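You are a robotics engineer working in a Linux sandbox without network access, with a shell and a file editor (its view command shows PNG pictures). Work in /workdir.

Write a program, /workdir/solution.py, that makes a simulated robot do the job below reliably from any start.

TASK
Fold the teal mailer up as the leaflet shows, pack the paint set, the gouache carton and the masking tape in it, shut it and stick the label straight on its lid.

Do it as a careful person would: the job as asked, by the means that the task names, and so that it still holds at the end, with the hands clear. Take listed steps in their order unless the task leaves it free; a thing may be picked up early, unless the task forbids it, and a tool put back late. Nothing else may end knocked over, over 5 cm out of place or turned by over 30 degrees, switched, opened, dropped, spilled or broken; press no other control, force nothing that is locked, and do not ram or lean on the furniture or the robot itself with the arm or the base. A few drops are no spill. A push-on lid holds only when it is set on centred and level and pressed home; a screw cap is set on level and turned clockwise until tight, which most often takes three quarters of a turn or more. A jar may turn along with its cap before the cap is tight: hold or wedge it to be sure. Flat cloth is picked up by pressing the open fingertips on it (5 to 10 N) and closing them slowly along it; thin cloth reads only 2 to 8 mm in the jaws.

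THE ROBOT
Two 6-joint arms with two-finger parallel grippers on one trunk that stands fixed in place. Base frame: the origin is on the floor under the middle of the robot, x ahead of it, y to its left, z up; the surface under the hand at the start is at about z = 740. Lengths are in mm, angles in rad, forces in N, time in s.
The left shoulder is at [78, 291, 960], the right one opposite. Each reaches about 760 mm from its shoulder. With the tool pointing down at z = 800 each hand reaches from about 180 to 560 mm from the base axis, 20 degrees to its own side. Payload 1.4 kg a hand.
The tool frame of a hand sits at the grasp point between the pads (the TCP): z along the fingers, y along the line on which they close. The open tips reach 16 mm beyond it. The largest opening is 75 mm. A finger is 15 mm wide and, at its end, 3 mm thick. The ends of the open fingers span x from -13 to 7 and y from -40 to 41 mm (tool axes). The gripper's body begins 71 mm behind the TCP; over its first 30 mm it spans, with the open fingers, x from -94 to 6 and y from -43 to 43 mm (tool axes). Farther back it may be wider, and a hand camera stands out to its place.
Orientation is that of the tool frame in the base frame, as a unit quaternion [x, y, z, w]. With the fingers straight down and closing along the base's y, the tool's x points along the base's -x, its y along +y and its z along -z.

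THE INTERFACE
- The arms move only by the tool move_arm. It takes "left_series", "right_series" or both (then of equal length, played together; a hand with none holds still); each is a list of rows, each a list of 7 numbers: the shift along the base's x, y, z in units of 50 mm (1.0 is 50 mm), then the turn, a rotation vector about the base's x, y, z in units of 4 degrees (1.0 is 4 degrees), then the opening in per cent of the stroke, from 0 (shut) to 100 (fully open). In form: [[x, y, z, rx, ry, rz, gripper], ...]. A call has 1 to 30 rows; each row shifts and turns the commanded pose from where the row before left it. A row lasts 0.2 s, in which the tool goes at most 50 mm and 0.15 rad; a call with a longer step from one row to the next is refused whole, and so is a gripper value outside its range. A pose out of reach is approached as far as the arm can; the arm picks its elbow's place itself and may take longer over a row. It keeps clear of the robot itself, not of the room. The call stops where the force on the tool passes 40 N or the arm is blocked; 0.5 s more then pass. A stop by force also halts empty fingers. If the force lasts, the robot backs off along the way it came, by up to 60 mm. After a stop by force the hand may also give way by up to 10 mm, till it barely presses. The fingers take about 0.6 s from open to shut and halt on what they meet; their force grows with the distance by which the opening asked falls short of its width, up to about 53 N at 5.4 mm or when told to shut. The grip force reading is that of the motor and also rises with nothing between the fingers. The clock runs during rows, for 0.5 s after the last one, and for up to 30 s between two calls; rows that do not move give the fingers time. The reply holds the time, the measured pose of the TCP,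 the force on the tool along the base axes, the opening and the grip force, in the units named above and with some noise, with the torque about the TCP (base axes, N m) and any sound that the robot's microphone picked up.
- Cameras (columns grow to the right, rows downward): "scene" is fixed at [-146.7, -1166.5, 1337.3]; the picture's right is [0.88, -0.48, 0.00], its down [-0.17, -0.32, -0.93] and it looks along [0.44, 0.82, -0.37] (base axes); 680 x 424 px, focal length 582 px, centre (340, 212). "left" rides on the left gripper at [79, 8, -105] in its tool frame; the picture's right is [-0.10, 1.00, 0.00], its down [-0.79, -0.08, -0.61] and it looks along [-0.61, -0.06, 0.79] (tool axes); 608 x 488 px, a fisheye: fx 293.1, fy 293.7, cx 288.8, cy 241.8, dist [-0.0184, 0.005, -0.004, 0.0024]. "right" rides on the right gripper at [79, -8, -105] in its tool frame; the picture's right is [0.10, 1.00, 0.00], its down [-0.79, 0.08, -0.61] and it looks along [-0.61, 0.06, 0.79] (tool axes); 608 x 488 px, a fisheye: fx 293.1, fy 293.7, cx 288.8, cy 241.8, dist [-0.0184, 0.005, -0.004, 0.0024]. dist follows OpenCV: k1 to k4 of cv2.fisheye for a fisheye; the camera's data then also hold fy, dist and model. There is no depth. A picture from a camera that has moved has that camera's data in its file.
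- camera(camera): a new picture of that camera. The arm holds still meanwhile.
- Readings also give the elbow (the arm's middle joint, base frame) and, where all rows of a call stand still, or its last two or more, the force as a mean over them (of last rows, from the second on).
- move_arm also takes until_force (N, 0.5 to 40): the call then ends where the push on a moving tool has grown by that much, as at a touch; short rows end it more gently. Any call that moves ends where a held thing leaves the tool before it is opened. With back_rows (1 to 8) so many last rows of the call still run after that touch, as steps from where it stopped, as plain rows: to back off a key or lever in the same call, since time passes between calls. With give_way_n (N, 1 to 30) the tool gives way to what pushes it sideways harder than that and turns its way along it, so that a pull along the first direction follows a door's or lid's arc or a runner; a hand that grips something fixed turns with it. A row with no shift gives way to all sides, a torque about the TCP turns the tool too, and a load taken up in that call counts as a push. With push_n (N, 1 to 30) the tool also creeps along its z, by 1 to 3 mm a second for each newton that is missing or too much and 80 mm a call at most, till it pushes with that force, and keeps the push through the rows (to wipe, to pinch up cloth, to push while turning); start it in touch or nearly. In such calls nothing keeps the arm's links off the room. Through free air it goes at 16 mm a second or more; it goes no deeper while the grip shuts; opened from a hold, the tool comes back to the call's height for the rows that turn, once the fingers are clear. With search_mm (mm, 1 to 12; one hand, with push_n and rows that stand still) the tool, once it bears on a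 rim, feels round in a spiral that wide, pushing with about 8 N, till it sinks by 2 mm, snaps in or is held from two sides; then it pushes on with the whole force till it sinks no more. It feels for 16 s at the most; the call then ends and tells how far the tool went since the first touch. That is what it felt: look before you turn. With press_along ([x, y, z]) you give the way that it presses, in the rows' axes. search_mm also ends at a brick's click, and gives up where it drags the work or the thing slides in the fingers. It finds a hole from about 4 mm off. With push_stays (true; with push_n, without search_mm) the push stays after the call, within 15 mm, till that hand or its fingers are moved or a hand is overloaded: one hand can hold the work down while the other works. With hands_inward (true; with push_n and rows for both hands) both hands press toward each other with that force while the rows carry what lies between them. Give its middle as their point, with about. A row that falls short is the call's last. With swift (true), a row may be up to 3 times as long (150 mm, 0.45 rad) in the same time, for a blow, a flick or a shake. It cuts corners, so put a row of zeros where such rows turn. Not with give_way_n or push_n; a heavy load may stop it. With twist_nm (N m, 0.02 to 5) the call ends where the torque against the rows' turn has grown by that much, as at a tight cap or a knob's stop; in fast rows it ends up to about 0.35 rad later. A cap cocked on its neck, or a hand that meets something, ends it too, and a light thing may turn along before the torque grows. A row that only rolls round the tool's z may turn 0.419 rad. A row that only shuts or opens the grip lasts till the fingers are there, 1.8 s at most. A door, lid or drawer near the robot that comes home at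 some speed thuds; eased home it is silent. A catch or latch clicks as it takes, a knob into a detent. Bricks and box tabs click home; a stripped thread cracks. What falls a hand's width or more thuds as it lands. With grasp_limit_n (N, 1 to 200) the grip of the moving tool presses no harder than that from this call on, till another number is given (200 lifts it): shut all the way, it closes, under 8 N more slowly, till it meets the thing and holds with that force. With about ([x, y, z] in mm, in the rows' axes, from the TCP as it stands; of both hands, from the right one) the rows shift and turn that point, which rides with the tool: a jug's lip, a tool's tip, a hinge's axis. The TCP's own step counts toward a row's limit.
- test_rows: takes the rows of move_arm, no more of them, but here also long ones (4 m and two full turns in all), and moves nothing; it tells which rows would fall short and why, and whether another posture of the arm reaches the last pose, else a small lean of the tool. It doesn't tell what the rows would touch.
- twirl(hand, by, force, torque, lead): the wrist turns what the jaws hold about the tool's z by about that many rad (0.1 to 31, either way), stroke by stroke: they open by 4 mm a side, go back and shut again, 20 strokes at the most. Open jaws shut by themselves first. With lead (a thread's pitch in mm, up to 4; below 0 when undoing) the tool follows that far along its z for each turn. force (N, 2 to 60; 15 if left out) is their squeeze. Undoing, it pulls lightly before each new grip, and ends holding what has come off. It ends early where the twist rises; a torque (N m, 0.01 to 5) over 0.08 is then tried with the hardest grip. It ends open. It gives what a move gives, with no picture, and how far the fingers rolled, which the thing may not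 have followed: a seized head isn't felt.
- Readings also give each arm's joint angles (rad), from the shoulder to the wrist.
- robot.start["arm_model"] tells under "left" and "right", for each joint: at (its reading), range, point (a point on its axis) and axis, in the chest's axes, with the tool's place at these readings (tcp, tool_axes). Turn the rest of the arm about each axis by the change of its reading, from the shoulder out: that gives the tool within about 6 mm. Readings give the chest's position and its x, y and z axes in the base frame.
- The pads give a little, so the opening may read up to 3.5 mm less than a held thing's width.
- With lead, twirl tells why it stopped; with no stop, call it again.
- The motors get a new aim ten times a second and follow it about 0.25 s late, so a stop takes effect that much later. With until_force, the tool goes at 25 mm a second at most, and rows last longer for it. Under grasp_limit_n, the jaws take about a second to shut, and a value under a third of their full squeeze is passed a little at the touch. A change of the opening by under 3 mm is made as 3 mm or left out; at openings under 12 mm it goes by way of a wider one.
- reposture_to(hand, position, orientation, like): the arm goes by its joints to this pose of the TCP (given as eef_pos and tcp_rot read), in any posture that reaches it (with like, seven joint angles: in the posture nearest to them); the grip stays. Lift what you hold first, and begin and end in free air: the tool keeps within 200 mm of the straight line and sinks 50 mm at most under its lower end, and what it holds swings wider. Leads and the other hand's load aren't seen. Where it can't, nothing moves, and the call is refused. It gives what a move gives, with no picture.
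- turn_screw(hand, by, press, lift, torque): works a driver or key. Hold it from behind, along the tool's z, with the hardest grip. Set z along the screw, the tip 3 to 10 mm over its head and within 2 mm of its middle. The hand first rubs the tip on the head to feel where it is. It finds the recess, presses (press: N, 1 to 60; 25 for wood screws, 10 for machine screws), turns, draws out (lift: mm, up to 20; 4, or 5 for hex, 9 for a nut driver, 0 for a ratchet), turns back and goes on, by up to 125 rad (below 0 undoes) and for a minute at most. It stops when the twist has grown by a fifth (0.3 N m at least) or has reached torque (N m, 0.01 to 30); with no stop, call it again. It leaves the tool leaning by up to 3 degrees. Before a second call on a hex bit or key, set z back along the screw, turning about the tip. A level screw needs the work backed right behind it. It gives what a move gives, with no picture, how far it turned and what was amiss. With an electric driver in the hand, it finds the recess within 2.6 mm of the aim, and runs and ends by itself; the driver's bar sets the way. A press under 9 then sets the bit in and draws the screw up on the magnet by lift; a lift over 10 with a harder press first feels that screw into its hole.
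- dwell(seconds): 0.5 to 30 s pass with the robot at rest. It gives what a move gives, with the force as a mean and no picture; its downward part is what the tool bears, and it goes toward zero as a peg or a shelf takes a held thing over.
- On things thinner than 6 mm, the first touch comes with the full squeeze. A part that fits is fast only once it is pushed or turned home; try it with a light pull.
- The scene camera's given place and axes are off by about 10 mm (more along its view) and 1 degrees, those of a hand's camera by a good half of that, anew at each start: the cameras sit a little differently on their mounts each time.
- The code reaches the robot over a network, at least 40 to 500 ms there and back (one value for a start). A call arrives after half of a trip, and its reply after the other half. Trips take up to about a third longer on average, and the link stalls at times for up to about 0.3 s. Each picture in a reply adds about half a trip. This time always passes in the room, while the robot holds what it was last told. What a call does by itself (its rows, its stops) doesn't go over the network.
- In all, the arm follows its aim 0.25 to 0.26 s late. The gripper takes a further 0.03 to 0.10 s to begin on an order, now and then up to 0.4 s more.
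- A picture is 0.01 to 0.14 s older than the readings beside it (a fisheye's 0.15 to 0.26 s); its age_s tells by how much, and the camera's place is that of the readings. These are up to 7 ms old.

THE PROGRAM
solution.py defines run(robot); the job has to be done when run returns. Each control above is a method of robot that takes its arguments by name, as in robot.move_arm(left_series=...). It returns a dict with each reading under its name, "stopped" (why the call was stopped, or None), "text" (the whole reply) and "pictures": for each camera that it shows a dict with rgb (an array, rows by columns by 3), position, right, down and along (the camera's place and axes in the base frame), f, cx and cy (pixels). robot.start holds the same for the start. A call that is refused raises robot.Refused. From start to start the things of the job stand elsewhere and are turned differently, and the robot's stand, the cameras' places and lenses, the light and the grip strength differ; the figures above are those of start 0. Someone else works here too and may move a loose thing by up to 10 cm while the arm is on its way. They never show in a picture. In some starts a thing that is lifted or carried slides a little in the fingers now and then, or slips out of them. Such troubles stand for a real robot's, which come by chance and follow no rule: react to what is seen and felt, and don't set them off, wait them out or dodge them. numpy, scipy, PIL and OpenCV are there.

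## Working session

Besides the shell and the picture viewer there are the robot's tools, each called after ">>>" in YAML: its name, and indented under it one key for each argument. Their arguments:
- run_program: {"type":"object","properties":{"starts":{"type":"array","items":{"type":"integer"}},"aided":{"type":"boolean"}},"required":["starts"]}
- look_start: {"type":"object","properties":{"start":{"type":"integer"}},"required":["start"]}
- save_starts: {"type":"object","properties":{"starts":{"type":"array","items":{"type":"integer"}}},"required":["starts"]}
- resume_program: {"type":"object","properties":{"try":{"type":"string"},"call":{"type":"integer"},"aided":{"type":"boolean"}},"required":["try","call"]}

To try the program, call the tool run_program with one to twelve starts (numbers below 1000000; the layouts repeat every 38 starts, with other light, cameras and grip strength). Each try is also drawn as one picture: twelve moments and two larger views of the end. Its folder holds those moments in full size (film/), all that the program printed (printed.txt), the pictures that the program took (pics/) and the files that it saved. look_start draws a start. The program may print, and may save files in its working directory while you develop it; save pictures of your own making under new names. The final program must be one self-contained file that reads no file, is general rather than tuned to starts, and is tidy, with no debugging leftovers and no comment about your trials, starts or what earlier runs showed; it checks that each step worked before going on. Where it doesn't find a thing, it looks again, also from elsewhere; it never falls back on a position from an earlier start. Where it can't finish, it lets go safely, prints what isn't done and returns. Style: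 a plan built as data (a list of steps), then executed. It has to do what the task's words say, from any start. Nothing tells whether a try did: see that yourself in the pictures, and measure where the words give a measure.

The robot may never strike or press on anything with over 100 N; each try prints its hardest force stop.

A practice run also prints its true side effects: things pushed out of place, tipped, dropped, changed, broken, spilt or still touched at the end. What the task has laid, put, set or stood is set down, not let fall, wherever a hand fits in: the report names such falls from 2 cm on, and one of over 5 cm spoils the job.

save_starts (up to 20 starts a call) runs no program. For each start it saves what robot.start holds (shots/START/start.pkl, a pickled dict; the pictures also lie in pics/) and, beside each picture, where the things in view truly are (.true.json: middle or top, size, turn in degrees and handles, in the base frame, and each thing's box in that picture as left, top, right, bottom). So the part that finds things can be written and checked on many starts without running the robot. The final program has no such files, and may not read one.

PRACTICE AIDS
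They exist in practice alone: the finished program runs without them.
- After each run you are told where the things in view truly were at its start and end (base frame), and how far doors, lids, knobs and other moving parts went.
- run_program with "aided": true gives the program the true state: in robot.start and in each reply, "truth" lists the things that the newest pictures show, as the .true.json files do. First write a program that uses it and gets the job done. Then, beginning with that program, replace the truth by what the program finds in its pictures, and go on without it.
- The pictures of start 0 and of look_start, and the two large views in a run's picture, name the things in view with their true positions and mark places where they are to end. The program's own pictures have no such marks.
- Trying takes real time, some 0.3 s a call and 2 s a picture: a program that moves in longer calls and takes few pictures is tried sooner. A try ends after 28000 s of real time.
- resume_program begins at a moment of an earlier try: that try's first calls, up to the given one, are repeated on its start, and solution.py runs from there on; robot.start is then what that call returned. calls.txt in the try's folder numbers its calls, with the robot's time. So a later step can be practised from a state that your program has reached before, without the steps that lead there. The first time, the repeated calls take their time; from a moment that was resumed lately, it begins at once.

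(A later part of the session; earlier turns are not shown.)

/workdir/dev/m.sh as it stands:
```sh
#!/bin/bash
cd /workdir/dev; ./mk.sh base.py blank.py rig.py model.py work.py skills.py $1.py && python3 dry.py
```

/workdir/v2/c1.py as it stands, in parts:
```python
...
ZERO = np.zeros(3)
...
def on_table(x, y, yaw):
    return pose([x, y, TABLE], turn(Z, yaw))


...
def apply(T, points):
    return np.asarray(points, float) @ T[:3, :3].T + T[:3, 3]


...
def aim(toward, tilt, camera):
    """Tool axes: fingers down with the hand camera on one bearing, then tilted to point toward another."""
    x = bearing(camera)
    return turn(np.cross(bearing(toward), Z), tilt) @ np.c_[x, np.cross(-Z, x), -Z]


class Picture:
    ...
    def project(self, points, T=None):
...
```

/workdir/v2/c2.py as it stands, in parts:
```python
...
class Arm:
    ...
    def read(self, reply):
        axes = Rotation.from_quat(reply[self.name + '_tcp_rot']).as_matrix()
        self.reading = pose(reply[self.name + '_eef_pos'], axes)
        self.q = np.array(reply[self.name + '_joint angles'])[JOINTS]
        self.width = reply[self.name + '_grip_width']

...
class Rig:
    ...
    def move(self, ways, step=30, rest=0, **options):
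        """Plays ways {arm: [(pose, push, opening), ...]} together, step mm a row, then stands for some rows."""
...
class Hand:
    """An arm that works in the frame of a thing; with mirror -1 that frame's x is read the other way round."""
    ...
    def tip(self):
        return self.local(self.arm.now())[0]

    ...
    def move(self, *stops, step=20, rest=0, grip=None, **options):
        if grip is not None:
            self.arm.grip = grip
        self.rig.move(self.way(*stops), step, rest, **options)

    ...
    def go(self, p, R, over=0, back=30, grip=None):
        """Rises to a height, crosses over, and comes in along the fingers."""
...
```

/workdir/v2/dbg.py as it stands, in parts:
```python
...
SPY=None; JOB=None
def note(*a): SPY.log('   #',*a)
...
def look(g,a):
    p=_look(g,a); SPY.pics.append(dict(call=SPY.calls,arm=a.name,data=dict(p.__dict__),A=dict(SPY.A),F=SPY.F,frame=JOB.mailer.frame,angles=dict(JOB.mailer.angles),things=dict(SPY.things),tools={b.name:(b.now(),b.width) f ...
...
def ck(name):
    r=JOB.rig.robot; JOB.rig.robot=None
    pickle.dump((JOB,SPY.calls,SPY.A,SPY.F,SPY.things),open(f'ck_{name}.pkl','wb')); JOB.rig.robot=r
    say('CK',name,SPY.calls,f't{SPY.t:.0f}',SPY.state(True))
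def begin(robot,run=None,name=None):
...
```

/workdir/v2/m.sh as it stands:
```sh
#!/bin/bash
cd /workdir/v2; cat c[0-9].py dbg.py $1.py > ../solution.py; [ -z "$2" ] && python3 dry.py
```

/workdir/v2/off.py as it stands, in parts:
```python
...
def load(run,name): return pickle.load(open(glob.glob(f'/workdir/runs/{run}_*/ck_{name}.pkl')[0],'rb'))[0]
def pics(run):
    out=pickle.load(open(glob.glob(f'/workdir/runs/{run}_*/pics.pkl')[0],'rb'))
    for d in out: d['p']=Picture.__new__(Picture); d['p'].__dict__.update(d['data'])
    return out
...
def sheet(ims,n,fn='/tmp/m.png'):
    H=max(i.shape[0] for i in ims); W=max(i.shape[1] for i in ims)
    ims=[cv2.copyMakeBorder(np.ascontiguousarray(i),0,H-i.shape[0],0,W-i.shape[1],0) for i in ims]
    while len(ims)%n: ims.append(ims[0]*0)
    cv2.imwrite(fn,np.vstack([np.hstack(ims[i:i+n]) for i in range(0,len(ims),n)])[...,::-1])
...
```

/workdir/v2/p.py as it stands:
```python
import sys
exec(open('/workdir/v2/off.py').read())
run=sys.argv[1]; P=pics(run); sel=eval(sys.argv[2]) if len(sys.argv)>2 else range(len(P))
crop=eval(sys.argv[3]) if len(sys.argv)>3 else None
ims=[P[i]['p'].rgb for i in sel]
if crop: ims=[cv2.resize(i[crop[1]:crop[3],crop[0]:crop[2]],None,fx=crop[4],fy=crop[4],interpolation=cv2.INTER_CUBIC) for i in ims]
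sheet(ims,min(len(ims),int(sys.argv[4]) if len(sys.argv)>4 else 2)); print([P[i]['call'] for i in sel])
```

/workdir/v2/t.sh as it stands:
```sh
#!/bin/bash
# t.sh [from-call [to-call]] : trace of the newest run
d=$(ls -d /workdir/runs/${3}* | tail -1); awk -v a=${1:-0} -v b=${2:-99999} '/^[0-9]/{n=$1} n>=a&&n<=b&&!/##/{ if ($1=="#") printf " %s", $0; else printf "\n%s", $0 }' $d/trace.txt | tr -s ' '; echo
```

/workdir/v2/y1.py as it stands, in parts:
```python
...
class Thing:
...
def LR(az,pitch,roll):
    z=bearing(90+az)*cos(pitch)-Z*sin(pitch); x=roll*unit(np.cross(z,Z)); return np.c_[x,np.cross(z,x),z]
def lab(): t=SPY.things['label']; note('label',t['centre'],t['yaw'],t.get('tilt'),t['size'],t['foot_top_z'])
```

View /tmp/m.png

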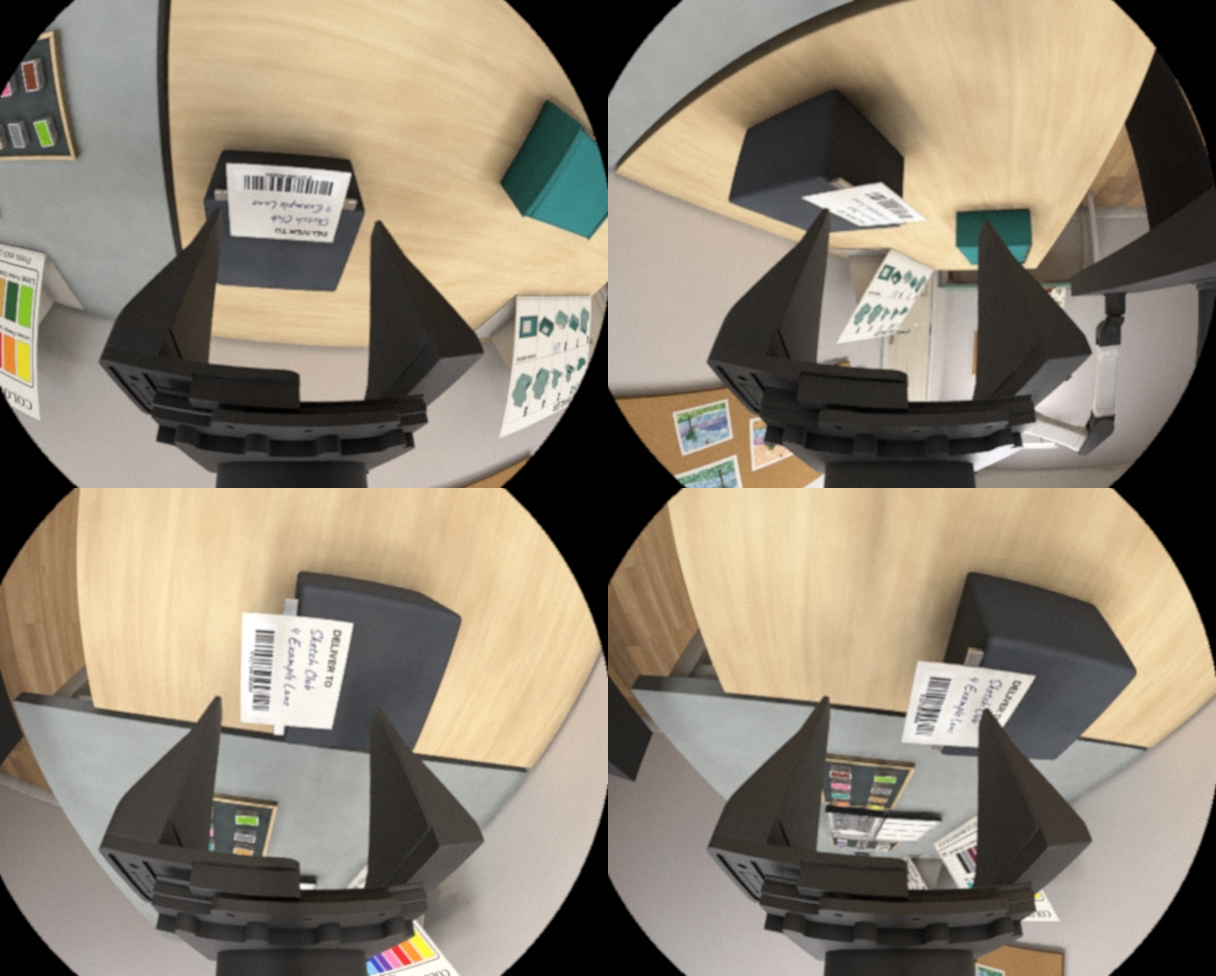

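```bash
cd /workdir/v2; python3 - <<'E'
exec(open('/workdir/v2/off.py').read())
P=pics('106')
ims=[cv2.resize(d['p'].rgb[90:330,150:470],None,fx=2,fy=2,interpolation=cv2.INTER_CUBIC) for d in P]
import glob
f=sorted(glob.glob('/workdir/runs/106*/film/*')); print(f)
im=cv2.imread('/workdir/runs/106_start11/film.png')[600:,640:,::-1]
sheet(ims+[im],2)
E
```

```text
['/workdir/runs/106_start11/film/00_901s.png', '/workdir/runs/106_start11/film/01_901s.png', '/workdir/runs/106_start11/film/02_901s.png', '/workdir/runs/106_start11/film/03_901s.png', '/workdir/runs/106_start11/film/04_901s.png', '/workdir/runs/106_start11/film/05_901s.png', '/workdir/runs/106_start11/film/06_927s.png', '/workdir/runs/106_start11/film/07_927s.png', '/workdir/runs/106_start11/film/08_927s.png', '/workdir/runs/106_start11/film/09_927s.png', '/workdir/runs/106_start11/film/10_927s.png', '/workdir/runs/106_start11/film/11_927s.png']
```

View /tmp/m.png

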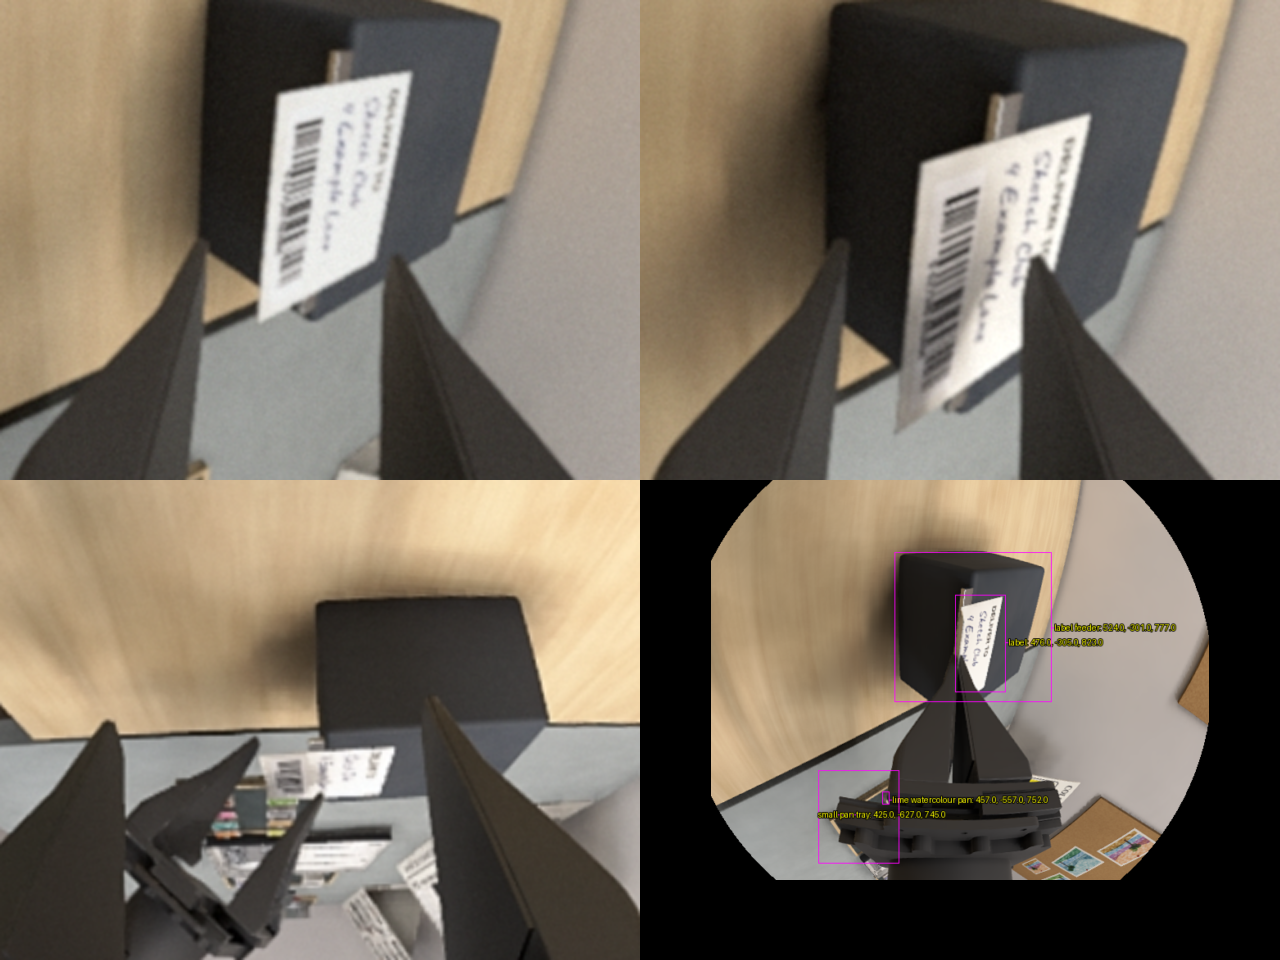

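```bash
cd /workdir/v2; cat > x29.py <<'E'
exec(open('/workdir/v2/y1.py').read())
def experiment(robot):
    j=begin(robot,'105','parked'); rig=j.rig
    t=SPY.things['label']; F=j.gauge@on_table(*t['centre'][:2],t['yaw']); h=Hand(rig,rig.right,Thing(F)); L=Hand(rig,rig.left,Thing(F))
    R=LR(0,45,-1); p=np.array([0,-8,75.])-10*R[:,2]; j.lab=(F,p,R)
    h.go(p-R[:,2]*50,R,200,back=0,grip=50)
    L.go(np.array([-130,-70,90.]),aim(0,25,180),200,back=0,grip=75)
    h.move((p,R),step=8,rest=2); rig.look(rig.left); lab()
    h.move((p,R,ZERO,15),(p,R,ZERO,15),rest=3); rig.look(rig.left); lab()
    h.move((p,R),grip=0,rest=6); rig.look(rig.right); rig.look(rig.left); lab(); ck('pinched')
    h.move((p+[0,3,20],R),step=5,rest=1); rig.look(rig.left); lab()
    h.move((p+[0,10,40],R),step=5,rest=1); rig.look(rig.left); lab()
    h.move((p+[0,10,70],R),step=5,rest=1); rig.look(rig.right); rig.look(rig.left); lab(); ck('lifted')
E
./m.sh x29; grep 'GAP\|JOI\|BODY\|HIT\|TROU' /tmp/dry/trace.txt
```

```text
CK pinched 427 t16 @=(391,29,741,-90,0)
CK lifted 434 t22 @=(391,29,741,-90,0)
END 434 t22 @=(391,29,741,-90,0) [420, 421, 423, 425, 428, 430, 432]
420 L 212,-12,90 e0,0,0 w75 |  GAP-0/19
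421 R 339,49,82 e0,0,0 w50 |  GAP-2/18
423 R 339,49,82 e0,0,0 w15 |  GAP0/26
425 R 339,49,82 e0,0,0 w0 |  GAP0/26
428 R 339,52,102 e0,0,0 w0 |  GAP-1/13
430 R 339,59,122 e0,0,0 w0 |  GAP-2/7
432 R 339,59,152 e0,0,0 w0 |  GAP-2/3
```

>>> resume_program:
  try: "105_start11"
  call: 418
  aided: true

```text
start 11: the program ran to its end; ended at 929 s after 7 calls; force stops 1, the hardest at 40 N; side effects: pc label is still touched; picture: runs/107_start11/film.png
truly, at the start (base frame, mm): teal mailer middle [424.0, 25.0, 741.0], turned -67.0 degrees; paint set middle [518.0, 330.0, 750.0], turned 20.0 degrees; teal mailer inside top [428.0, 27.0, 743.0], turned -67.0 degrees; gouache carton middle [405.0, 340.0, 751.0], turned 161.0 degrees; masking tape middle [441.0, 507.0, 749.0], turned 161.0 degrees; label middle [473.0, -305.0, 815.0], turned -85.0 degrees; teal mailer left inner wall middle [353.0, 193.0, 741.0], turned to 0.0 degrees (shut 90.0, open 0.0); sienna watercolour pan middle [393.0, -558.0, 752.0], turned -91.0 degrees; teal mailer left wall top middle [365.0, 165.0, 741.0], turned to 0.0 degrees (shut 90.0, open 0.0); teal mailer left outer wall middle [377.0, 136.0, 741.0], turned to -0.0 degrees (shut 90.0, open 0.0); lime watercolour pan middle [457.0, -557.0, 752.0], turned -84.0 degrees; rose watercolour pan middle [393.0, -603.0, 752.0], turned -90.0 degrees; teal mailer left front ear middle [303.0, 98.0, 741.0], turned to -0.0 degrees (shut 90.0, open 0.0); label feeder middle [523.0, -301.0, 777.0], turned -85.0 degrees; teal mailer left back ear middle [455.0, 163.0, 741.0], turned to 0.0 degrees (shut 90.0, open 0.0); grey watercolour pan middle [457.0, -605.0, 752.0], turned -93.0 degrees
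truly, at the end (base frame, mm): label middle [476.0, -306.0, 823.0], turned -85.0 degrees; label feeder middle [523.0, -301.0, 777.0], turned -85.0 degrees; teal mailer right wall top middle [391.0, -62.0, 797.0], turned to 82.8 degrees (shut 90.0, open 0.0); teal mailer right outer wall middle [391.0, -65.0, 769.0], turned to 89.5 degrees (shut 90.0, open 0.0); teal mailer right inner wall middle [391.0, -58.0, 770.0], turned to 96.4 degrees (shut 90.0, open 0.0); teal mailer right lid wing middle [391.0, -53.0, 775.0], turned to 91.7 degrees (shut 90.0, open 0.0); teal mailer right front ear middle [359.0, -62.0, 768.0], turned to 89.5 degrees (shut 90.0, open 0.0); teal mailer lid middle [391.0, 29.0, 795.0], turned to 90.5 degrees (shut 90.0, open 0.0); teal mailer back wall middle [447.0, 29.0, 769.0], turned to 91.3 degrees (shut 90.0, open 0.0); teal mailer front wall middle [334.0, 29.0, 769.0], turned to 89.1 degrees (shut 90.0, open 0.0); lime watercolour pan middle [457.0, -557.0, 752.0], turned -84.0 degrees; sienna watercolour pan middle [393.0, -558.0, 752.0], turned -91.0 degrees; teal mailer left wall top middle [391.0, 119.0, 796.0], turned to 92.8 degrees (shut 90.0, open 0.0); teal mailer left outer wall middle [391.0, 122.0, 769.0], turned to 89.5 degrees (shut 90.0, open 0.0); grey watercolour pan middle [457.0, -605.0, 752.0], turned -93.0 degrees; rose watercolour pan middle [393.0, -603.0, 752.0], turned -90.0 degrees
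truly, parts that move: teal mailer left inner wall turns from 90 (shut) to 0 (open) degrees: 0 at the start, 0 to 86.5 on the way, 86.5 at the end; teal mailer left wall top turns from 90 (shut) to 0 (open) degrees: 0 at the start, 0 to 92.8 on the way, 92.8 at the end; teal mailer left outer wall turns from 90 (shut) to 0 (open) degrees: -0 at the start, -0 to 89.5 on the way, 89.5 at the end; teal mailer left front ear turns from 90 (shut) to 0 (open) degrees: -0 at the start, -0 to 89.5 on the way, 89.5 at the end; teal mailer left back ear turns from 90 (shut) to 0 (open) degrees: 0 at the start, 0 to 0 on the way, 0 at the end; teal mailer front wall turns from 90 (shut) to 0 (open) degrees: 89.1 at the start, 89.1 to 89.1 on the way, 89.1 at the end; teal mailer tuck flap turns from 90 (shut) to 0 (open) degrees: 89 at the start, 89 to 89 on the way, 89 at the end; teal mailer right wall top turns from 90 (shut) to 0 (open) degrees: 82.8 at the start, 82.8 to 82.8 on the way, 82.8 at the end
TROUBLE a move was cut short: stopped in row 1 (right hand): the force on the tool passed its limit at 40 N (the readings are from after the stop); the commanded pose is now the measured one
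END 425 t929 Il=86 Tl=93 Ol=90 FEl=90 BEl=90 FEr=90 Wl=98 fr=89 ba=91 Or=90 li=90 BEr=90 Tr=83 Wr=92 Ir=96 fl=89 @=(391,29,741,-90,0) [420, 421, 423, 425]
```

```bash
cd /workdir/v2; ./t.sh; python3 p.py 107 "range(len(P))" "(104,60,504,360,1)" 3
```

```text
419 R 341,14,119 e0,-0,1 w50 | 
420 L 218,-12,94 e6,1,4 w75 | GAP-0/19
421 R 334,42,76 e-5,-8,-6 w50 | GAP-2/18 # label [473.0, -305.0, 815.0] -85.0 0 [80.0, 66.0, 0.0] [815.0, 816.0]
423 R 334,42,75 e-5,-7,-7 w14 | GAP0/26 # label [473.0, -305.0, 816.0] -85.0 0 [80.0, 66.0, 0.0] [815.0, 818.0]
425 R 334,44,85 e0,0,0 w0 | GAP0/26 STOP a move was cut short: stopped in row 1 (right hand): the force on the tool passed its limit at 40 N (the readings are from after the stop); the commanded pose is now the measured one
[422, 424]
```

View /tmp/m.png

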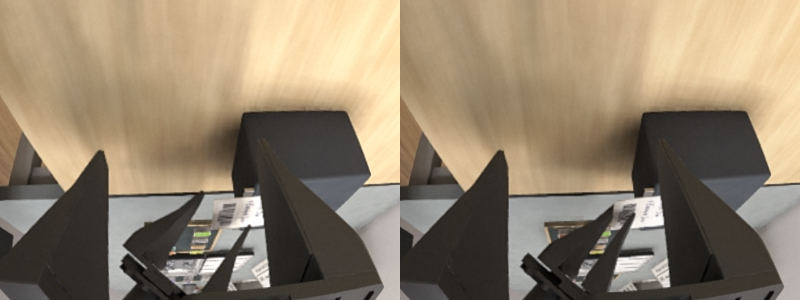

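```bash
cd /workdir/v2; sed -i 's/np.array(\[-130,-70,90.\]),aim(0,25,180)/np.array([-190,10,100.]),aim(-15,25,165)/' x29.py; sed -i 's/    h.move((p,R),grip=0,rest=6); rig.look/    try: h.move((p,R),grip=0,rest=6)\n    except Trouble as e: note(SPY.last["text"][:900])\n    rig.look/' x29.py; ./m.sh x29; grep 'GAP\|JOI\|BODY\|HIT\|TROU' /tmp/dry/trace.txt
```

```text
CK pinched 427 t16 @=(391,29,741,-90,0)
CK lifted 434 t22 @=(391,29,741,-90,0)
END 434 t22 @=(391,29,741,-90,0) [420]
420 L 148,65,100 e0,0,0 w75 !fl |  lHIT fl:3@20
```

```bash
cd /workdir/v2; sed -i 's/np.array(\[-190,10,100.\])/np.array([-190,10,115.])/' x29.py; ./m.sh x29; grep 'GAP\|JOI\|BODY\|HIT\|TROU' /tmp/dry/trace.txt
```

```text
CK pinched 427 t16 @=(391,29,741,-90,0)
CK lifted 434 t22 @=(391,29,741,-90,0)
END 434 t22 @=(391,29,741,-90,0) [420]
420 L 149,65,115 e0,0,0 w75 !fl |  lHIT fl:1@20
```

>>> resume_program:
  try: "105_start11"
  call: 418
  aided: true

```text
start 11: the program ran to its end; ended at 937 s after 16 calls; force stops 0; side effects: pc label is still touched; picture: runs/108_start11/film.png
truly, at the start (base frame, mm): teal mailer middle [424.0, 25.0, 741.0], turned -67.0 degrees; paint set middle [518.0, 330.0, 750.0], turned 20.0 degrees; teal mailer inside top [428.0, 27.0, 743.0], turned -67.0 degrees; gouache carton middle [405.0, 340.0, 751.0], turned 161.0 degrees; masking tape middle [441.0, 507.0, 749.0], turned 161.0 degrees; label middle [473.0, -305.0, 815.0], turned -85.0 degrees; teal mailer left inner wall middle [353.0, 193.0, 741.0], turned to 0.0 degrees (shut 90.0, open 0.0); sienna watercolour pan middle [393.0, -558.0, 752.0], turned -91.0 degrees; teal mailer left wall top middle [365.0, 165.0, 741.0], turned to 0.0 degrees (shut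 90.0, open 0.0); teal mailer left outer wall middle [377.0, 136.0, 741.0], turned to -0.0 degrees (shut 90.0, open 0.0); lime watercolour pan middle [457.0, -557.0, 752.0], turned -84.0 degrees; rose watercolour pan middle [393.0, -603.0, 752.0], turned -90.0 degrees; teal mailer left front ear middle [303.0, 98.0, 741.0], turned to -0.0 degrees (shut 90.0, open 0.0); label feeder middle [523.0, -301.0, 777.0], turned -85.0 degrees; teal mailer left back ear middle [455.0, 163.0, 741.0], turned to 0.0 degrees (shut 90.0, open 0.0); grey watercolour pan middle [457.0, -605.0, 752.0], turned -93.0 degrees
truly, at the end (base frame, mm): teal mailer inside top [395.0, 29.0, 743.0], turned -90.0 degrees; label middle [453.0, -306.0, 839.0], turned -86.0 degrees; label feeder middle [495.0, -303.0, 786.0], turned -86.0 degrees; teal mailer right wall top middle [391.0, -62.0, 797.0], turned to 82.8 degrees (shut 90.0, open 0.0); teal mailer right lid wing middle [391.0, -53.0, 775.0], turned to 91.7 degrees (shut 90.0, open 0.0); teal mailer right outer wall middle [391.0, -65.0, 769.0], turned to 89.5 degrees (shut 90.0, open 0.0); teal mailer right inner wall middle [391.0, -58.0, 770.0], turned to 96.4 degrees (shut 90.0, open 0.0); teal mailer back wall middle [447.0, 29.0, 769.0], turned to 91.3 degrees (shut 90.0, open 0.0); teal mailer lid middle [391.0, 29.0, 795.0], turned to 90.5 degrees (shut 90.0, open 0.0); teal mailer tuck flap middle [337.0, 29.0, 769.0], turned to 89.0 degrees (shut 90.0, open 0.0); teal mailer front wall middle [334.0, 29.0, 769.0], turned to 89.1 degrees (shut 90.0, open 0.0); teal mailer left wall top middle [391.0, 119.0, 796.0], turned to 92.8 degrees (shut 90.0, open 0.0); teal mailer left outer wall middle [391.0, 122.0, 769.0], turned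 to 89.5 degrees (shut 90.0, open 0.0); lime watercolour pan middle [457.0, -557.0, 752.0], turned -84.0 degrees; sienna watercolour pan middle [393.0, -558.0, 752.0], turned -91.0 degrees; rose watercolour pan middle [393.0, -603.0, 752.0], turned -90.0 degrees
truly, parts that move: teal mailer left inner wall turns from 90 (shut) to 0 (open) degrees: 0 at the start, 0 to 86.5 on the way, 86.5 at the end; teal mailer left wall top turns from 90 (shut) to 0 (open) degrees: 0 at the start, 0 to 92.8 on the way, 92.8 at the end; teal mailer left outer wall turns from 90 (shut) to 0 (open) degrees: -0 at the start, -0 to 89.5 on the way, 89.5 at the end; teal mailer left front ear turns from 90 (shut) to 0 (open) degrees: -0 at the start, -0 to 89.5 on the way, 89.5 at the end; teal mailer left back ear turns from 90 (shut) to 0 (open) degrees: 0 at the start, 0 to 0 on the way, 0 at the end; teal mailer front wall turns from 90 (shut) to 0 (open) degrees: 89.1 at the start, 89.1 to 89.1 on the way, 89.1 at the end; teal mailer tuck flap turns from 90 (shut) to 0 (open) degrees: 89 at the start, 89 to 89 on the way, 89 at the end; teal mailer right wall top turns from 90 (shut) to 0 (open) degrees: 82.8 at the start, 82.8 to 82.8 on the way, 82.8 at the end
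CK pinched 427 t930 Il=86 Tl=93 Ol=90 FEl=90 BEl=90 FEr=90 Wl=98 fr=89 ba=91 Or=90 li=90 BEr=90 Tr=83 Wr=92 Ir=96 fl=89 @=(391,29,741,-90,0)
CK lifted 434 t936 Il=86 Tl=93 Ol=90 FEl=90 BEl=90 FEr=90 Wl=98 fr=89 ba=91 Or=90 li=90 BEr=90 Tr=83 Wr=92 Ir=96 fl=89 @=(391,29,741,-90,0)
END 434 t936 Il=86 Tl=93 Ol=90 FEl=90 BEl=90 FEr=90 Wl=98 fr=89 ba=91 Or=90 li=90 BEr=90 Tr=83 Wr=92 Ir=96 fl=89 @=(391,29,741,-90,0) []
```

```bash
cd /workdir/v2; ./t.sh; python3 p.py 108 "range(len(P))" "(150,130,450,330,1.4)" 3
```

```text
419 R 340,13,118 e-1,-1,1 w50 | 
420 L 149,63,118 e0,-2,2 w75 | 
421 R 338,50,82 e-1,1,-0 w50 | # label [473.0, -305.0, 815.0] -85.0 0 [80.0, 66.0, 0.0] [815.0, 816.0]
423 R 339,46,77 e-0,-3,-5 w14 | # label [474.0, -305.0, 819.0] -85.0 0 [80.0, 66.0, 0.0] [815.0, 822.0]
425 R 340,46,81 e0,-3,-1 w0 | # label [476.0, -306.0, 823.0] -85.0 0 [80.0, 66.0, 0.0] [815.0, 832.0]
428 R 339,43,81 e-0,-9,-21 w0 | # label [473.0, -305.0, 824.0] -86.0 0 [80.0, 66.0, 0.0] [815.0, 832.0]
430 R 338,33,81 e-1,-26,-41 w0 | # label [463.0, -305.0, 824.0] -86.0 0 [80.0, 66.0, 0.0] [815.0, 833.0]
432 R 338,23,98 e-1,-36,-54 w0 | # label [453.0, -306.0, 839.0] -86.0 9 [80.0, 66.0, 0.0] [826.0, 851.0]
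[422, 424, 426, 427, 429, 431, 433, 434]
```

View /tmp/m.png

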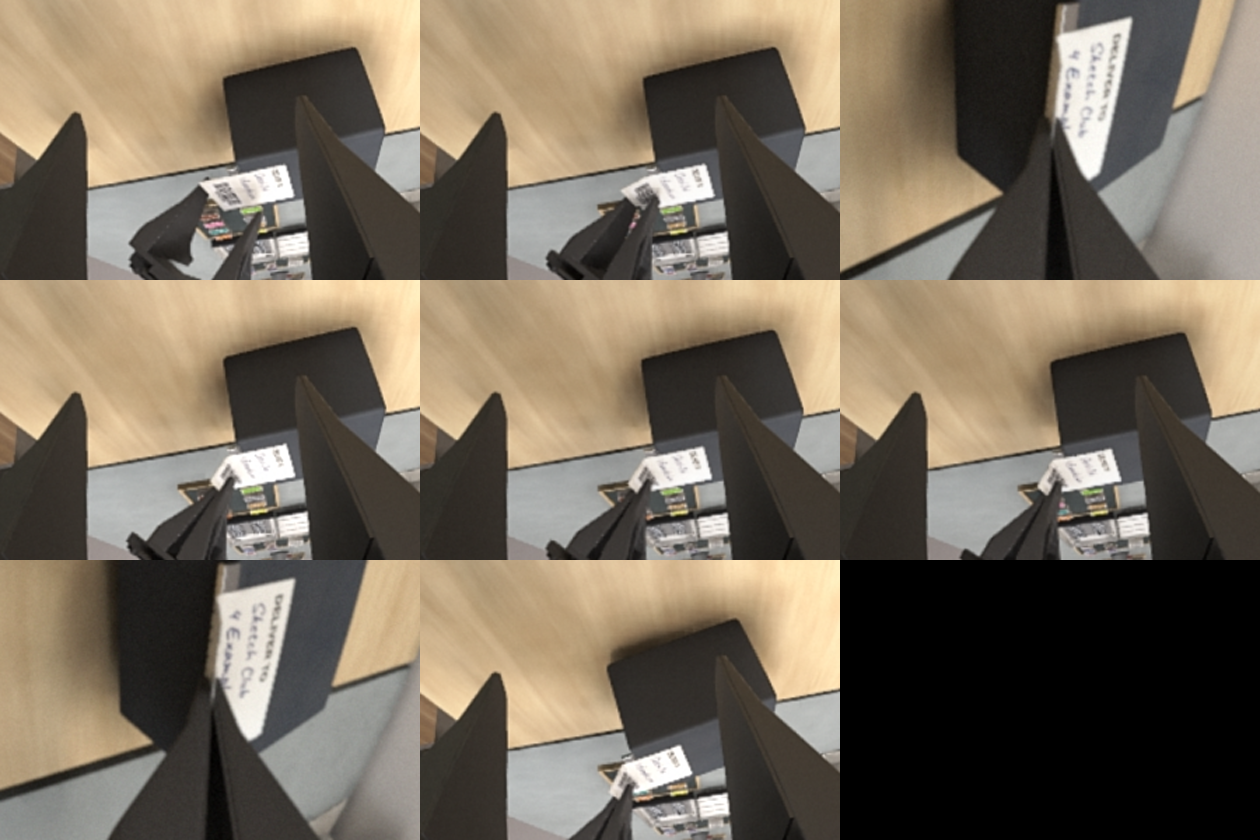

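```bash
cd /workdir/v2; cat >> y1.py <<'E'
def lab(): t=SPY.things['label']; f=SPY.things['label feeder']; note('label',t['centre'],t['yaw'],t.get('tilt'),t['foot_top_z'],'feeder',f['centre'],f['tilt'],SPY.last['right_force'])
E
cat > x30.py <<'E'
exec(open('/workdir/v2/y1.py').read())
def experiment(robot):
    j=begin(robot,'108','pinched'); rig=j.rig; F,p,R=j.lab; h=Hand(rig,rig.right,Thing(F))
    for f in ((0,.5,1),(0,1,2),(0,1.5,3),(0,2,4),(0,2,5),(0,2,6),(0,2,8)):
        h.move((p,R,np.array(f,float)),rest=4); lab()
        if norm(h.tip()-p)>25: break
    rig.look(rig.left); ck('a')
E
./m.sh x30 n
```

```text
(no output)
```

>>> resume_program:
  try: "108_start11"
  call: 427
  aided: true

```text
start 11: the program ran to its end; ended at 942 s after 8 calls; force stops 0; side effects: pc label is still touched; picture: runs/109_start11/film.png
truly, at the start (base frame, mm): teal mailer middle [424.0, 25.0, 741.0], turned -67.0 degrees; paint set middle [518.0, 330.0, 750.0], turned 20.0 degrees; teal mailer inside top [428.0, 27.0, 743.0], turned -67.0 degrees; gouache carton middle [405.0, 340.0, 751.0], turned 161.0 degrees; masking tape middle [441.0, 507.0, 749.0], turned 161.0 degrees; label middle [473.0, -305.0, 815.0], turned -85.0 degrees; teal mailer left inner wall middle [353.0, 193.0, 741.0], turned to 0.0 degrees (shut 90.0, open 0.0); sienna watercolour pan middle [393.0, -558.0, 752.0], turned -91.0 degrees; teal mailer left wall top middle [365.0, 165.0, 741.0], turned to 0.0 degrees (shut 90.0, open 0.0); teal mailer left outer wall middle [377.0, 136.0, 741.0], turned to -0.0 degrees (shut 90.0, open 0.0); lime watercolour pan middle [457.0, -557.0, 752.0], turned -84.0 degrees; rose watercolour pan middle [393.0, -603.0,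 752.0], turned -90.0 degrees; teal mailer left front ear middle [303.0, 98.0, 741.0], turned to -0.0 degrees (shut 90.0, open 0.0); label feeder middle [523.0, -301.0, 777.0], turned -85.0 degrees; teal mailer left back ear middle [455.0, 163.0, 741.0], turned to 0.0 degrees (shut 90.0, open 0.0); grey watercolour pan middle [457.0, -605.0, 752.0], turned -93.0 degrees
truly, at the end (base frame, mm): teal mailer inside top [395.0, 29.0, 743.0], turned -90.0 degrees; label middle [476.0, -306.0, 823.0], turned -85.0 degrees; label feeder middle [523.0, -301.0, 777.0], turned -85.0 degrees; teal mailer right wall top middle [391.0, -62.0, 797.0], turned to 82.8 degrees (shut 90.0, open 0.0); teal mailer right lid wing middle [391.0, -53.0, 775.0], turned to 91.7 degrees (shut 90.0, open 0.0); teal mailer right outer wall middle [391.0, -65.0, 769.0], turned to 89.5 degrees (shut 90.0, open 0.0); teal mailer right inner wall middle [391.0, -58.0, 770.0], turned to 96.4 degrees (shut 90.0, open 0.0); teal mailer back wall middle [447.0, 29.0, 769.0], turned to 91.3 degrees (shut 90.0, open 0.0); teal mailer lid middle [391.0, 29.0, 795.0], turned to 90.5 degrees (shut 90.0, open 0.0); teal mailer tuck flap middle [337.0, 29.0, 769.0], turned to 89.0 degrees (shut 90.0, open 0.0); teal mailer front wall middle [334.0, 29.0, 769.0], turned to 89.1 degrees (shut 90.0, open 0.0); teal mailer left wall top middle [391.0, 119.0, 796.0], turned to 92.8 degrees (shut 90.0, open 0.0); teal mailer left outer wall middle [391.0, 122.0, 769.0], turned to 89.5 degrees (shut 90.0, open 0.0); lime watercolour pan middle [457.0, -557.0, 752.0], turned -84.0 degrees; sienna watercolour pan middle [393.0, -558.0, 752.0], turned -91.0 degrees; grey watercolour pan middle [457.0, -605.0, 752.0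], turned -93.0 degrees
truly, parts that move: teal mailer left inner wall turns from 90 (shut) to 0 (open) degrees: 0 at the start, 0 to 86.5 on the way, 86.5 at the end; teal mailer left wall top turns from 90 (shut) to 0 (open) degrees: 0 at the start, 0 to 92.8 on the way, 92.8 at the end; teal mailer left outer wall turns from 90 (shut) to 0 (open) degrees: -0 at the start, -0 to 89.5 on the way, 89.5 at the end; teal mailer left front ear turns from 90 (shut) to 0 (open) degrees: -0 at the start, -0 to 89.5 on the way, 89.5 at the end; teal mailer left back ear turns from 90 (shut) to 0 (open) degrees: 0 at the start, 0 to 0 on the way, 0 at the end; teal mailer front wall turns from 90 (shut) to 0 (open) degrees: 89.1 at the start, 89.1 to 89.1 on the way, 89.1 at the end; teal mailer tuck flap turns from 90 (shut) to 0 (open) degrees: 89 at the start, 89 to 89 on the way, 89 at the end; teal mailer right wall top turns from 90 (shut) to 0 (open) degrees: 82.8 at the start, 82.8 to 82.8 on the way, 82.8 at the end
CK a 435 t942 Il=86 Tl=93 Ol=90 FEl=90 BEl=90 FEr=90 Wl=98 fr=89 ba=91 Or=90 li=90 BEr=90 Tr=83 Wr=92 Ir=96 fl=89 @=(391,29,741,-90,0)
END 435 t942 Il=86 Tl=93 Ol=90 FEl=90 BEl=90 FEr=90 Wl=98 fr=89 ba=91 Or=90 li=90 BEr=90 Tr=83 Wr=92 Ir=96 fl=89 @=(391,29,741,-90,0) []
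```

```bash
cd /workdir/v2; ./t.sh; python3 p.py 109 "range(len(P))" "(150,130,450,330,2)" 3
```

```text
428 R 339,46,81 e-0,-3,-1 f-0,0,1 w0 | # label [476.0, -306.0, 823.0] -85.0 0 [815.0, 832.0] feeder [523.0, -301.0, 777.0] 0 [-2.1, 0.6, -0.5]
429 R 338,45,81 e-1,-4,-1 f-0,1,2 w0 | # label [476.0, -306.0, 823.0] -85.0 0 [815.0, 832.0] feeder [523.0, -301.0, 777.0] 0 [-3.3, 0.0, -0.5]
430 R 339,45,81 e-0,-4,-1 f-0,1,3 w0 | # label [476.0, -306.0, 823.0] -85.0 0 [815.0, 832.0] feeder [523.0, -301.0, 777.0] 0 [-3.1, -0.9, -2.3]
431 R 338,45,80 e-1,-4,-2 f-0,2,4 w0 | # label [476.0, -306.0, 823.0] -85.0 0 [815.0, 832.0] feeder [523.0, -301.0, 777.0] 0 [-5.2, -0.8, -1.8]
432 R 338,45,80 e-1,-5,-2 f-0,2,5 w0 | # label [476.0, -306.0, 823.0] -85.0 0 [815.0, 832.0] feeder [523.0, -301.0, 777.0] 0 [-4.6, -0.2, -4.0]
433 R 338,44,79 e-1,-5,-3 f-0,2,6 w0 | # label [476.0, -306.0, 823.0] -85.0 0 [815.0, 832.0] feeder [523.0, -301.0, 777.0] 0 [-6.0, 0.3, -5.1]
434 R 337,44,79 e-2,-5,-3 f-0,2,8 w0 | # label [476.0, -306.0, 823.0] -85.0 0 [815.0, 832.0] feeder [523.0, -301.0, 777.0] 0 [-5.9, 0.1, -7.3]
[435]
```

View /tmp/m.png

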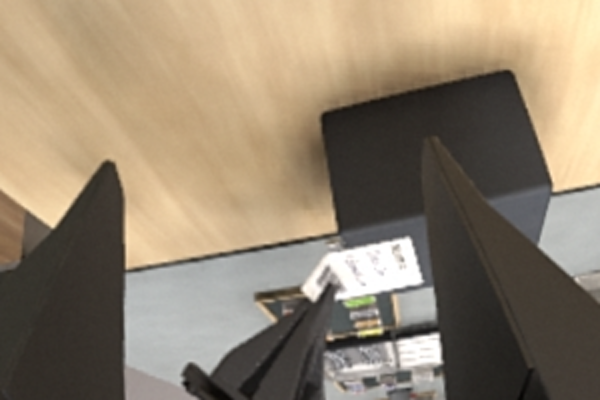

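```bash
cd /workdir/v2; cat > /tmp/a.py <<'E'
exec(open('/workdir/v2/off.py').read())
j=load('108','pinched'); F,p,R=j.lab
P=pics('108'); ims=[]
for i in (0,1,3,7):
    d=P[i]; pic=d['p']; z=5; x0,y0=260,220
    im=cv2.resize(pic.rgb[y0:y0+90,x0:x0+120],None,fx=z,fy=z,interpolation=cv2.INTER_CUBIC)
    def line(pts,c):
        uv=(pic.project(np.array(pts,float))-[x0,y0]+.5)*z; cv2.polylines(im,[uv.round().astype(np.int32)],False,c,1)
    if i==0: line(apply(F,[[-40,-33,75],[40,-33,75],[40,33,75],[-40,33,75],[-40,-33,75]]),(255,0,0))
    T,w=d['tools']['right']
    for s in (1,-1): line(apply(T,[[5,s*w/2,-10],[5,s*w/2,15],[-8,s*w/2,15],[-20,s*w/2,0]]),(0,255,0))
    ims.append(im)
sheet(ims,2)
E
python3 /tmp/a.py
```

```text
(no output)
```

View /tmp/m.png

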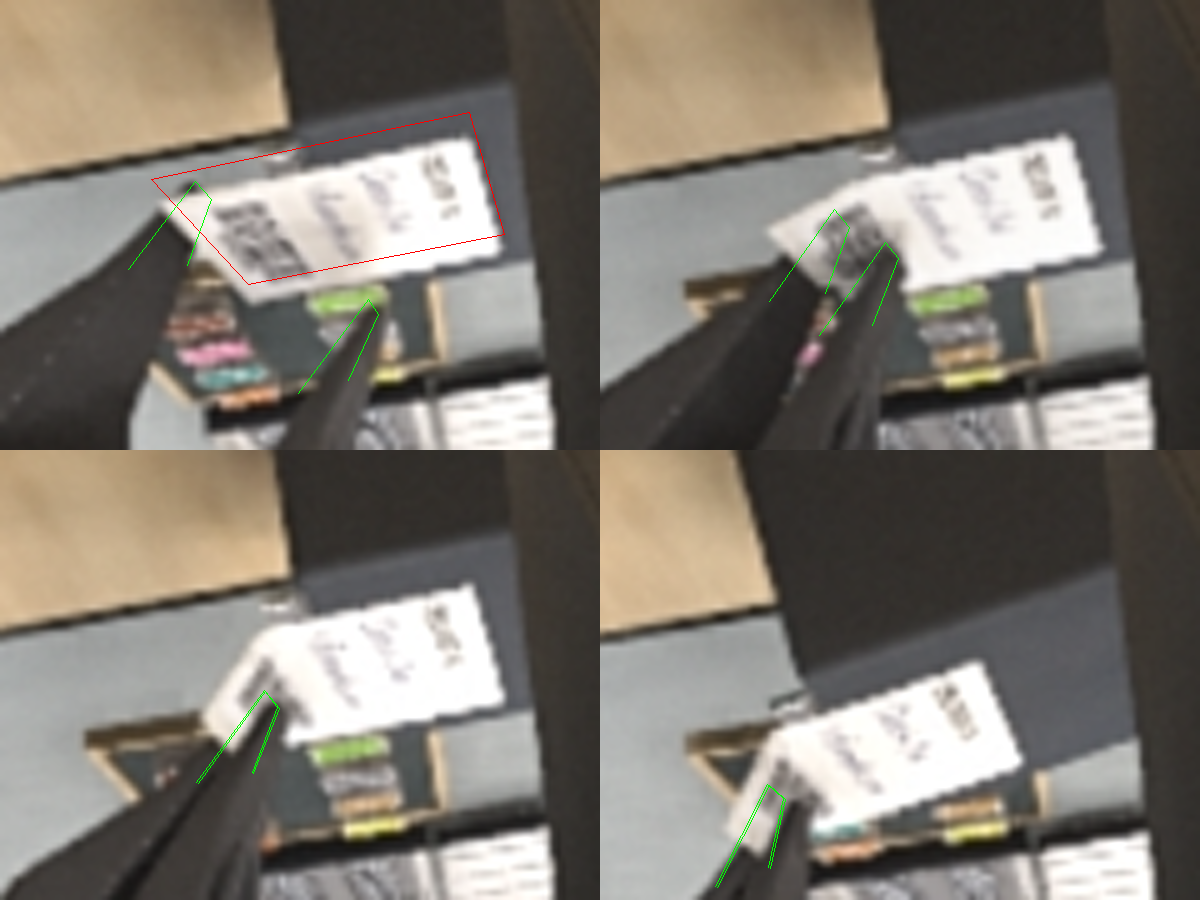

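```bash
cd /workdir/v2; cat > x30.py <<'E'
exec(open('/workdir/v2/y1.py').read())
def experiment(robot):
    j=begin(robot,'108','pinched'); rig=j.rig; F,p,R=j.lab; h=Hand(rig,rig.right,Thing(F)); c=np.array([0,-11,75.])
    for a,f in ((55,2),(65,3),(75,3),(85,4),(95,4),(95,8),(95,12),(95,16)):
        R=LR(0,a,-1); h.move((c-8*R[:,2],R,-f*R[:,2]),step=8,rest=3); lab()
        if norm(h.tip()-p)>25: break
    rig.look(rig.left); ck('a')
E
./m.sh x30;  grep 'GAP\|JOI\|BODY\|HIT\|TROU' /tmp/dry/trace.txt
```

```text
CK a 437 t24 @=(391,29,741,-90,0)
END 437 t24 @=(391,29,741,-90,0) []
```

>>> resume_program:
  try: "108_start11"
  call: 427
  aided: true

```text
start 11: the program ran to its end; ended at 953 s after 9 calls; force stops 0; side effects: none; picture: runs/110_start11/film.png
truly, at the start (base frame, mm): teal mailer middle [424.0, 25.0, 741.0], turned -67.0 degrees; paint set middle [518.0, 330.0, 750.0], turned 20.0 degrees; teal mailer inside top [428.0, 27.0, 743.0], turned -67.0 degrees; gouache carton middle [405.0, 340.0, 751.0], turned 161.0 degrees; masking tape middle [441.0, 507.0, 749.0], turned 161.0 degrees; label middle [473.0, -305.0, 815.0], turned -85.0 degrees; teal mailer left inner wall middle [353.0, 193.0, 741.0], turned to 0.0 degrees (shut 90.0, open 0.0); sienna watercolour pan middle [393.0, -558.0, 752.0], turned -91.0 degrees; teal mailer left wall top middle [365.0, 165.0, 741.0], turned to 0.0 degrees (shut 90.0, open 0.0); teal mailer left outer wall middle [377.0, 136.0, 741.0], turned to -0.0 degrees (shut 90.0, open 0.0); lime watercolour pan middle [457.0, -557.0, 752.0], turned -84.0 degrees; rose watercolour pan middle [393.0, -603.0, 752.0], turned -90.0 degrees; teal mailer left front ear middle [303.0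, 98.0, 741.0], turned to -0.0 degrees (shut 90.0, open 0.0); label feeder middle [523.0, -301.0, 777.0], turned -85.0 degrees; teal mailer left back ear middle [455.0, 163.0, 741.0], turned to 0.0 degrees (shut 90.0, open 0.0); grey watercolour pan middle [457.0, -605.0, 752.0], turned -93.0 degrees
truly, at the end (base frame, mm): teal mailer inside top [395.0, 29.0, 743.0], turned -90.0 degrees; label middle [502.0, -301.0, 815.0], turned -49.0 degrees; teal mailer right wall top middle [391.0, -62.0, 797.0], turned to 82.8 degrees (shut 90.0, open 0.0); label feeder middle [540.0, -268.0, 777.0], turned -49.0 degrees; teal mailer right outer wall middle [391.0, -65.0, 769.0], turned to 89.5 degrees (shut 90.0, open 0.0); teal mailer right lid wing middle [391.0, -53.0, 775.0], turned to 91.7 degrees (shut 90.0, open 0.0); teal mailer right inner wall middle [391.0, -58.0, 770.0], turned to 96.4 degrees (shut 90.0, open 0.0); teal mailer back wall middle [447.0, 29.0, 769.0], turned to 91.3 degrees (shut 90.0, open 0.0); teal mailer lid middle [391.0, 29.0, 795.0], turned to 90.5 degrees (shut 90.0, open 0.0); teal mailer tuck flap middle [337.0, 29.0, 769.0], turned to 89.0 degrees (shut 90.0, open 0.0); teal mailer front wall middle [334.0, 29.0, 769.0], turned to 89.1 degrees (shut 90.0, open 0.0); teal mailer left wall top middle [391.0, 119.0, 796.0], turned to 92.8 degrees (shut 90.0, open 0.0); teal mailer left outer wall middle [391.0, 122.0, 769.0], turned to 89.5 degrees (shut 90.0, open 0.0); lime watercolour pan middle [457.0, -557.0, 752.0], turned -84.0 degrees; sienna watercolour pan middle [393.0, -558.0, 752.0], turned -91.0 degrees; grey watercolour pan middle [457.0, -605.0, 752.0], turned -93.0 degrees
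truly, parts that move: teal mailer left inner wall turns from 90 (shut) to 0 (open) degrees: 0 at the start, 0 to 0 on the way, 0 at the end; teal mailer left wall top turns from 90 (shut) to 0 (open) degrees: 0 at the start, 0 to 92.8 on the way, 92.8 at the end; teal mailer left outer wall turns from 90 (shut) to 0 (open) degrees: -0 at the start, -0 to 89.5 on the way, 89.5 at the end; teal mailer left front ear turns from 90 (shut) to 0 (open) degrees: -0 at the start, -0 to -0 on the way, -0 at the end; teal mailer left back ear turns from 90 (shut) to 0 (open) degrees: 0 at the start, 0 to 0 on the way, 0 at the end; teal mailer right wall top turns from 90 (shut) to 0 (open) degrees: 82.8 at the start, 82.8 to 82.8 on the way, 82.8 at the end; teal mailer right lid wing turns from 90 (shut) to 0 (open) degrees: 91.7 at the start, 91.7 to 91.7 on the way, 91.7 at the end; teal mailer right outer wall turns from 90 (shut) to 0 (open) degrees: 89.5 at the start, 89.5 to 89.5 on the way, 89.5 at the end
CK a 436 t952 Il=86 Tl=93 Ol=90 FEl=90 BEl=90 FEr=90 Wl=98 fr=89 ba=91 Or=90 li=90 BEr=90 Tr=83 Wr=92 Ir=96 fl=89 @=(391,29,741,-90,0)
END 436 t952 Il=86 Tl=93 Ol=90 FEl=90 BEl=90 FEr=90 Wl=98 fr=89 ba=91 Or=90 li=90 BEr=90 Tr=83 Wr=92 Ir=96 fl=89 @=(391,29,741,-90,0) [432]
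```

```bash
cd /workdir/v2; ./t.sh; python3 p.py 110 "range(len(P))" "(220,170,420,320,3)" 3
```

```text
428 R 339,47,83 e-0,-2,2 f0,-1,2 w0 | # label [476.0, -306.0, 824.0] -85.0 0 [815.0, 834.0] feeder [523.0, -301.0, 777.0] 0 [-0.6, 1.5, -1.1]
429 R 339,48,84 e-0,-2,2 f0,-1,3 w0 | # label [476.0, -306.0, 825.0] -85.0 0 [815.0, 836.0] feeder [523.0, -301.0, 777.0] 0 [-0.9, -0.4, 0.2]
430 R 339,48,84 e-1,-3,2 f0,-1,3 w0 | # label [476.0, -306.0, 826.0] -85.0 0 [815.0, 837.0] feeder [523.0, -301.0, 777.0] 0 [-1.0, -0.9, -1.3]
431 R 339,49,85 e-0,-4,2 f0,-0,4 w0 | # label [476.0, -306.0, 826.0] -85.0 0 [815.0, 838.0] feeder [523.0, -301.0, 777.0] 0 [-0.6, 0.3, -1.9]
432 R 342,63,96 e0,0,0 w0 | HALT27
433 L 146,60,107 e-2,-4,-9 w75 R 338,54,94 e0,-1,11 f-0,0,4 w0 | 
434 R 341,61,95 e2,7,12 f-0,0,4 w0 | # label [502.0, -301.0, 815.0] -49.0 0 [815.0, 816.0] feeder [540.0, -268.0, 777.0] 0 [1.3, -0.3, 0.2]
435 R 343,68,107 e4,14,24 f-0,1,8 w0 | # label [502.0, -301.0, 815.0] -49.0 0 [815.0, 816.0] feeder [540.0, -268.0, 777.0] 0 [0.4, 0.3, -0.1]
[436]
```

View /tmp/m.png

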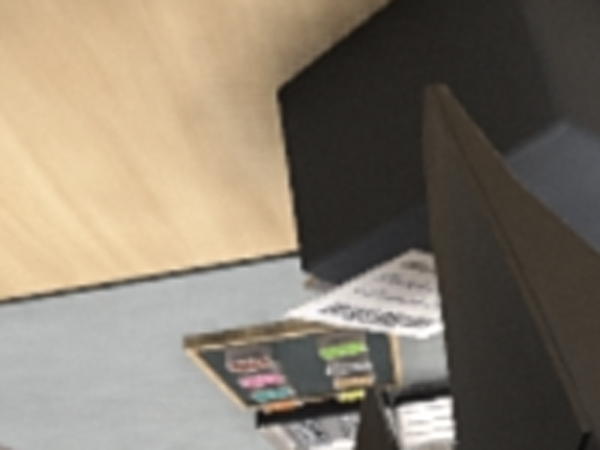

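```bash
cd /workdir/v2; cat > x30.py <<'E'
exec(open('/workdir/v2/y1.py').read())
def experiment(robot):
    j=begin(robot,'108','pinched'); rig=j.rig; F,p,R=j.lab; h=Hand(rig,rig.right,Thing(F)); c=np.array([0,-11,75.])
    for a,f in ((35,1),(25,2),(25,3),(25,4),(25,6),(25,8),(25,10),(25,13)):
        R=LR(0,a,-1); h.move((c-8*R[:,2],R,-f*Y),step=8,rest=3); lab()
        if norm(h.tip()-p)>25: break
    rig.look(rig.left); ck('a')
E
./m.sh x30;  grep 'GAP\|JOI\|BODY\|HIT\|TROU' /tmp/dry/trace.txt
```

```text
CK a 436 t13 @=(391,29,741,-90,0)
END 436 t13 @=(391,29,741,-90,0) []
```

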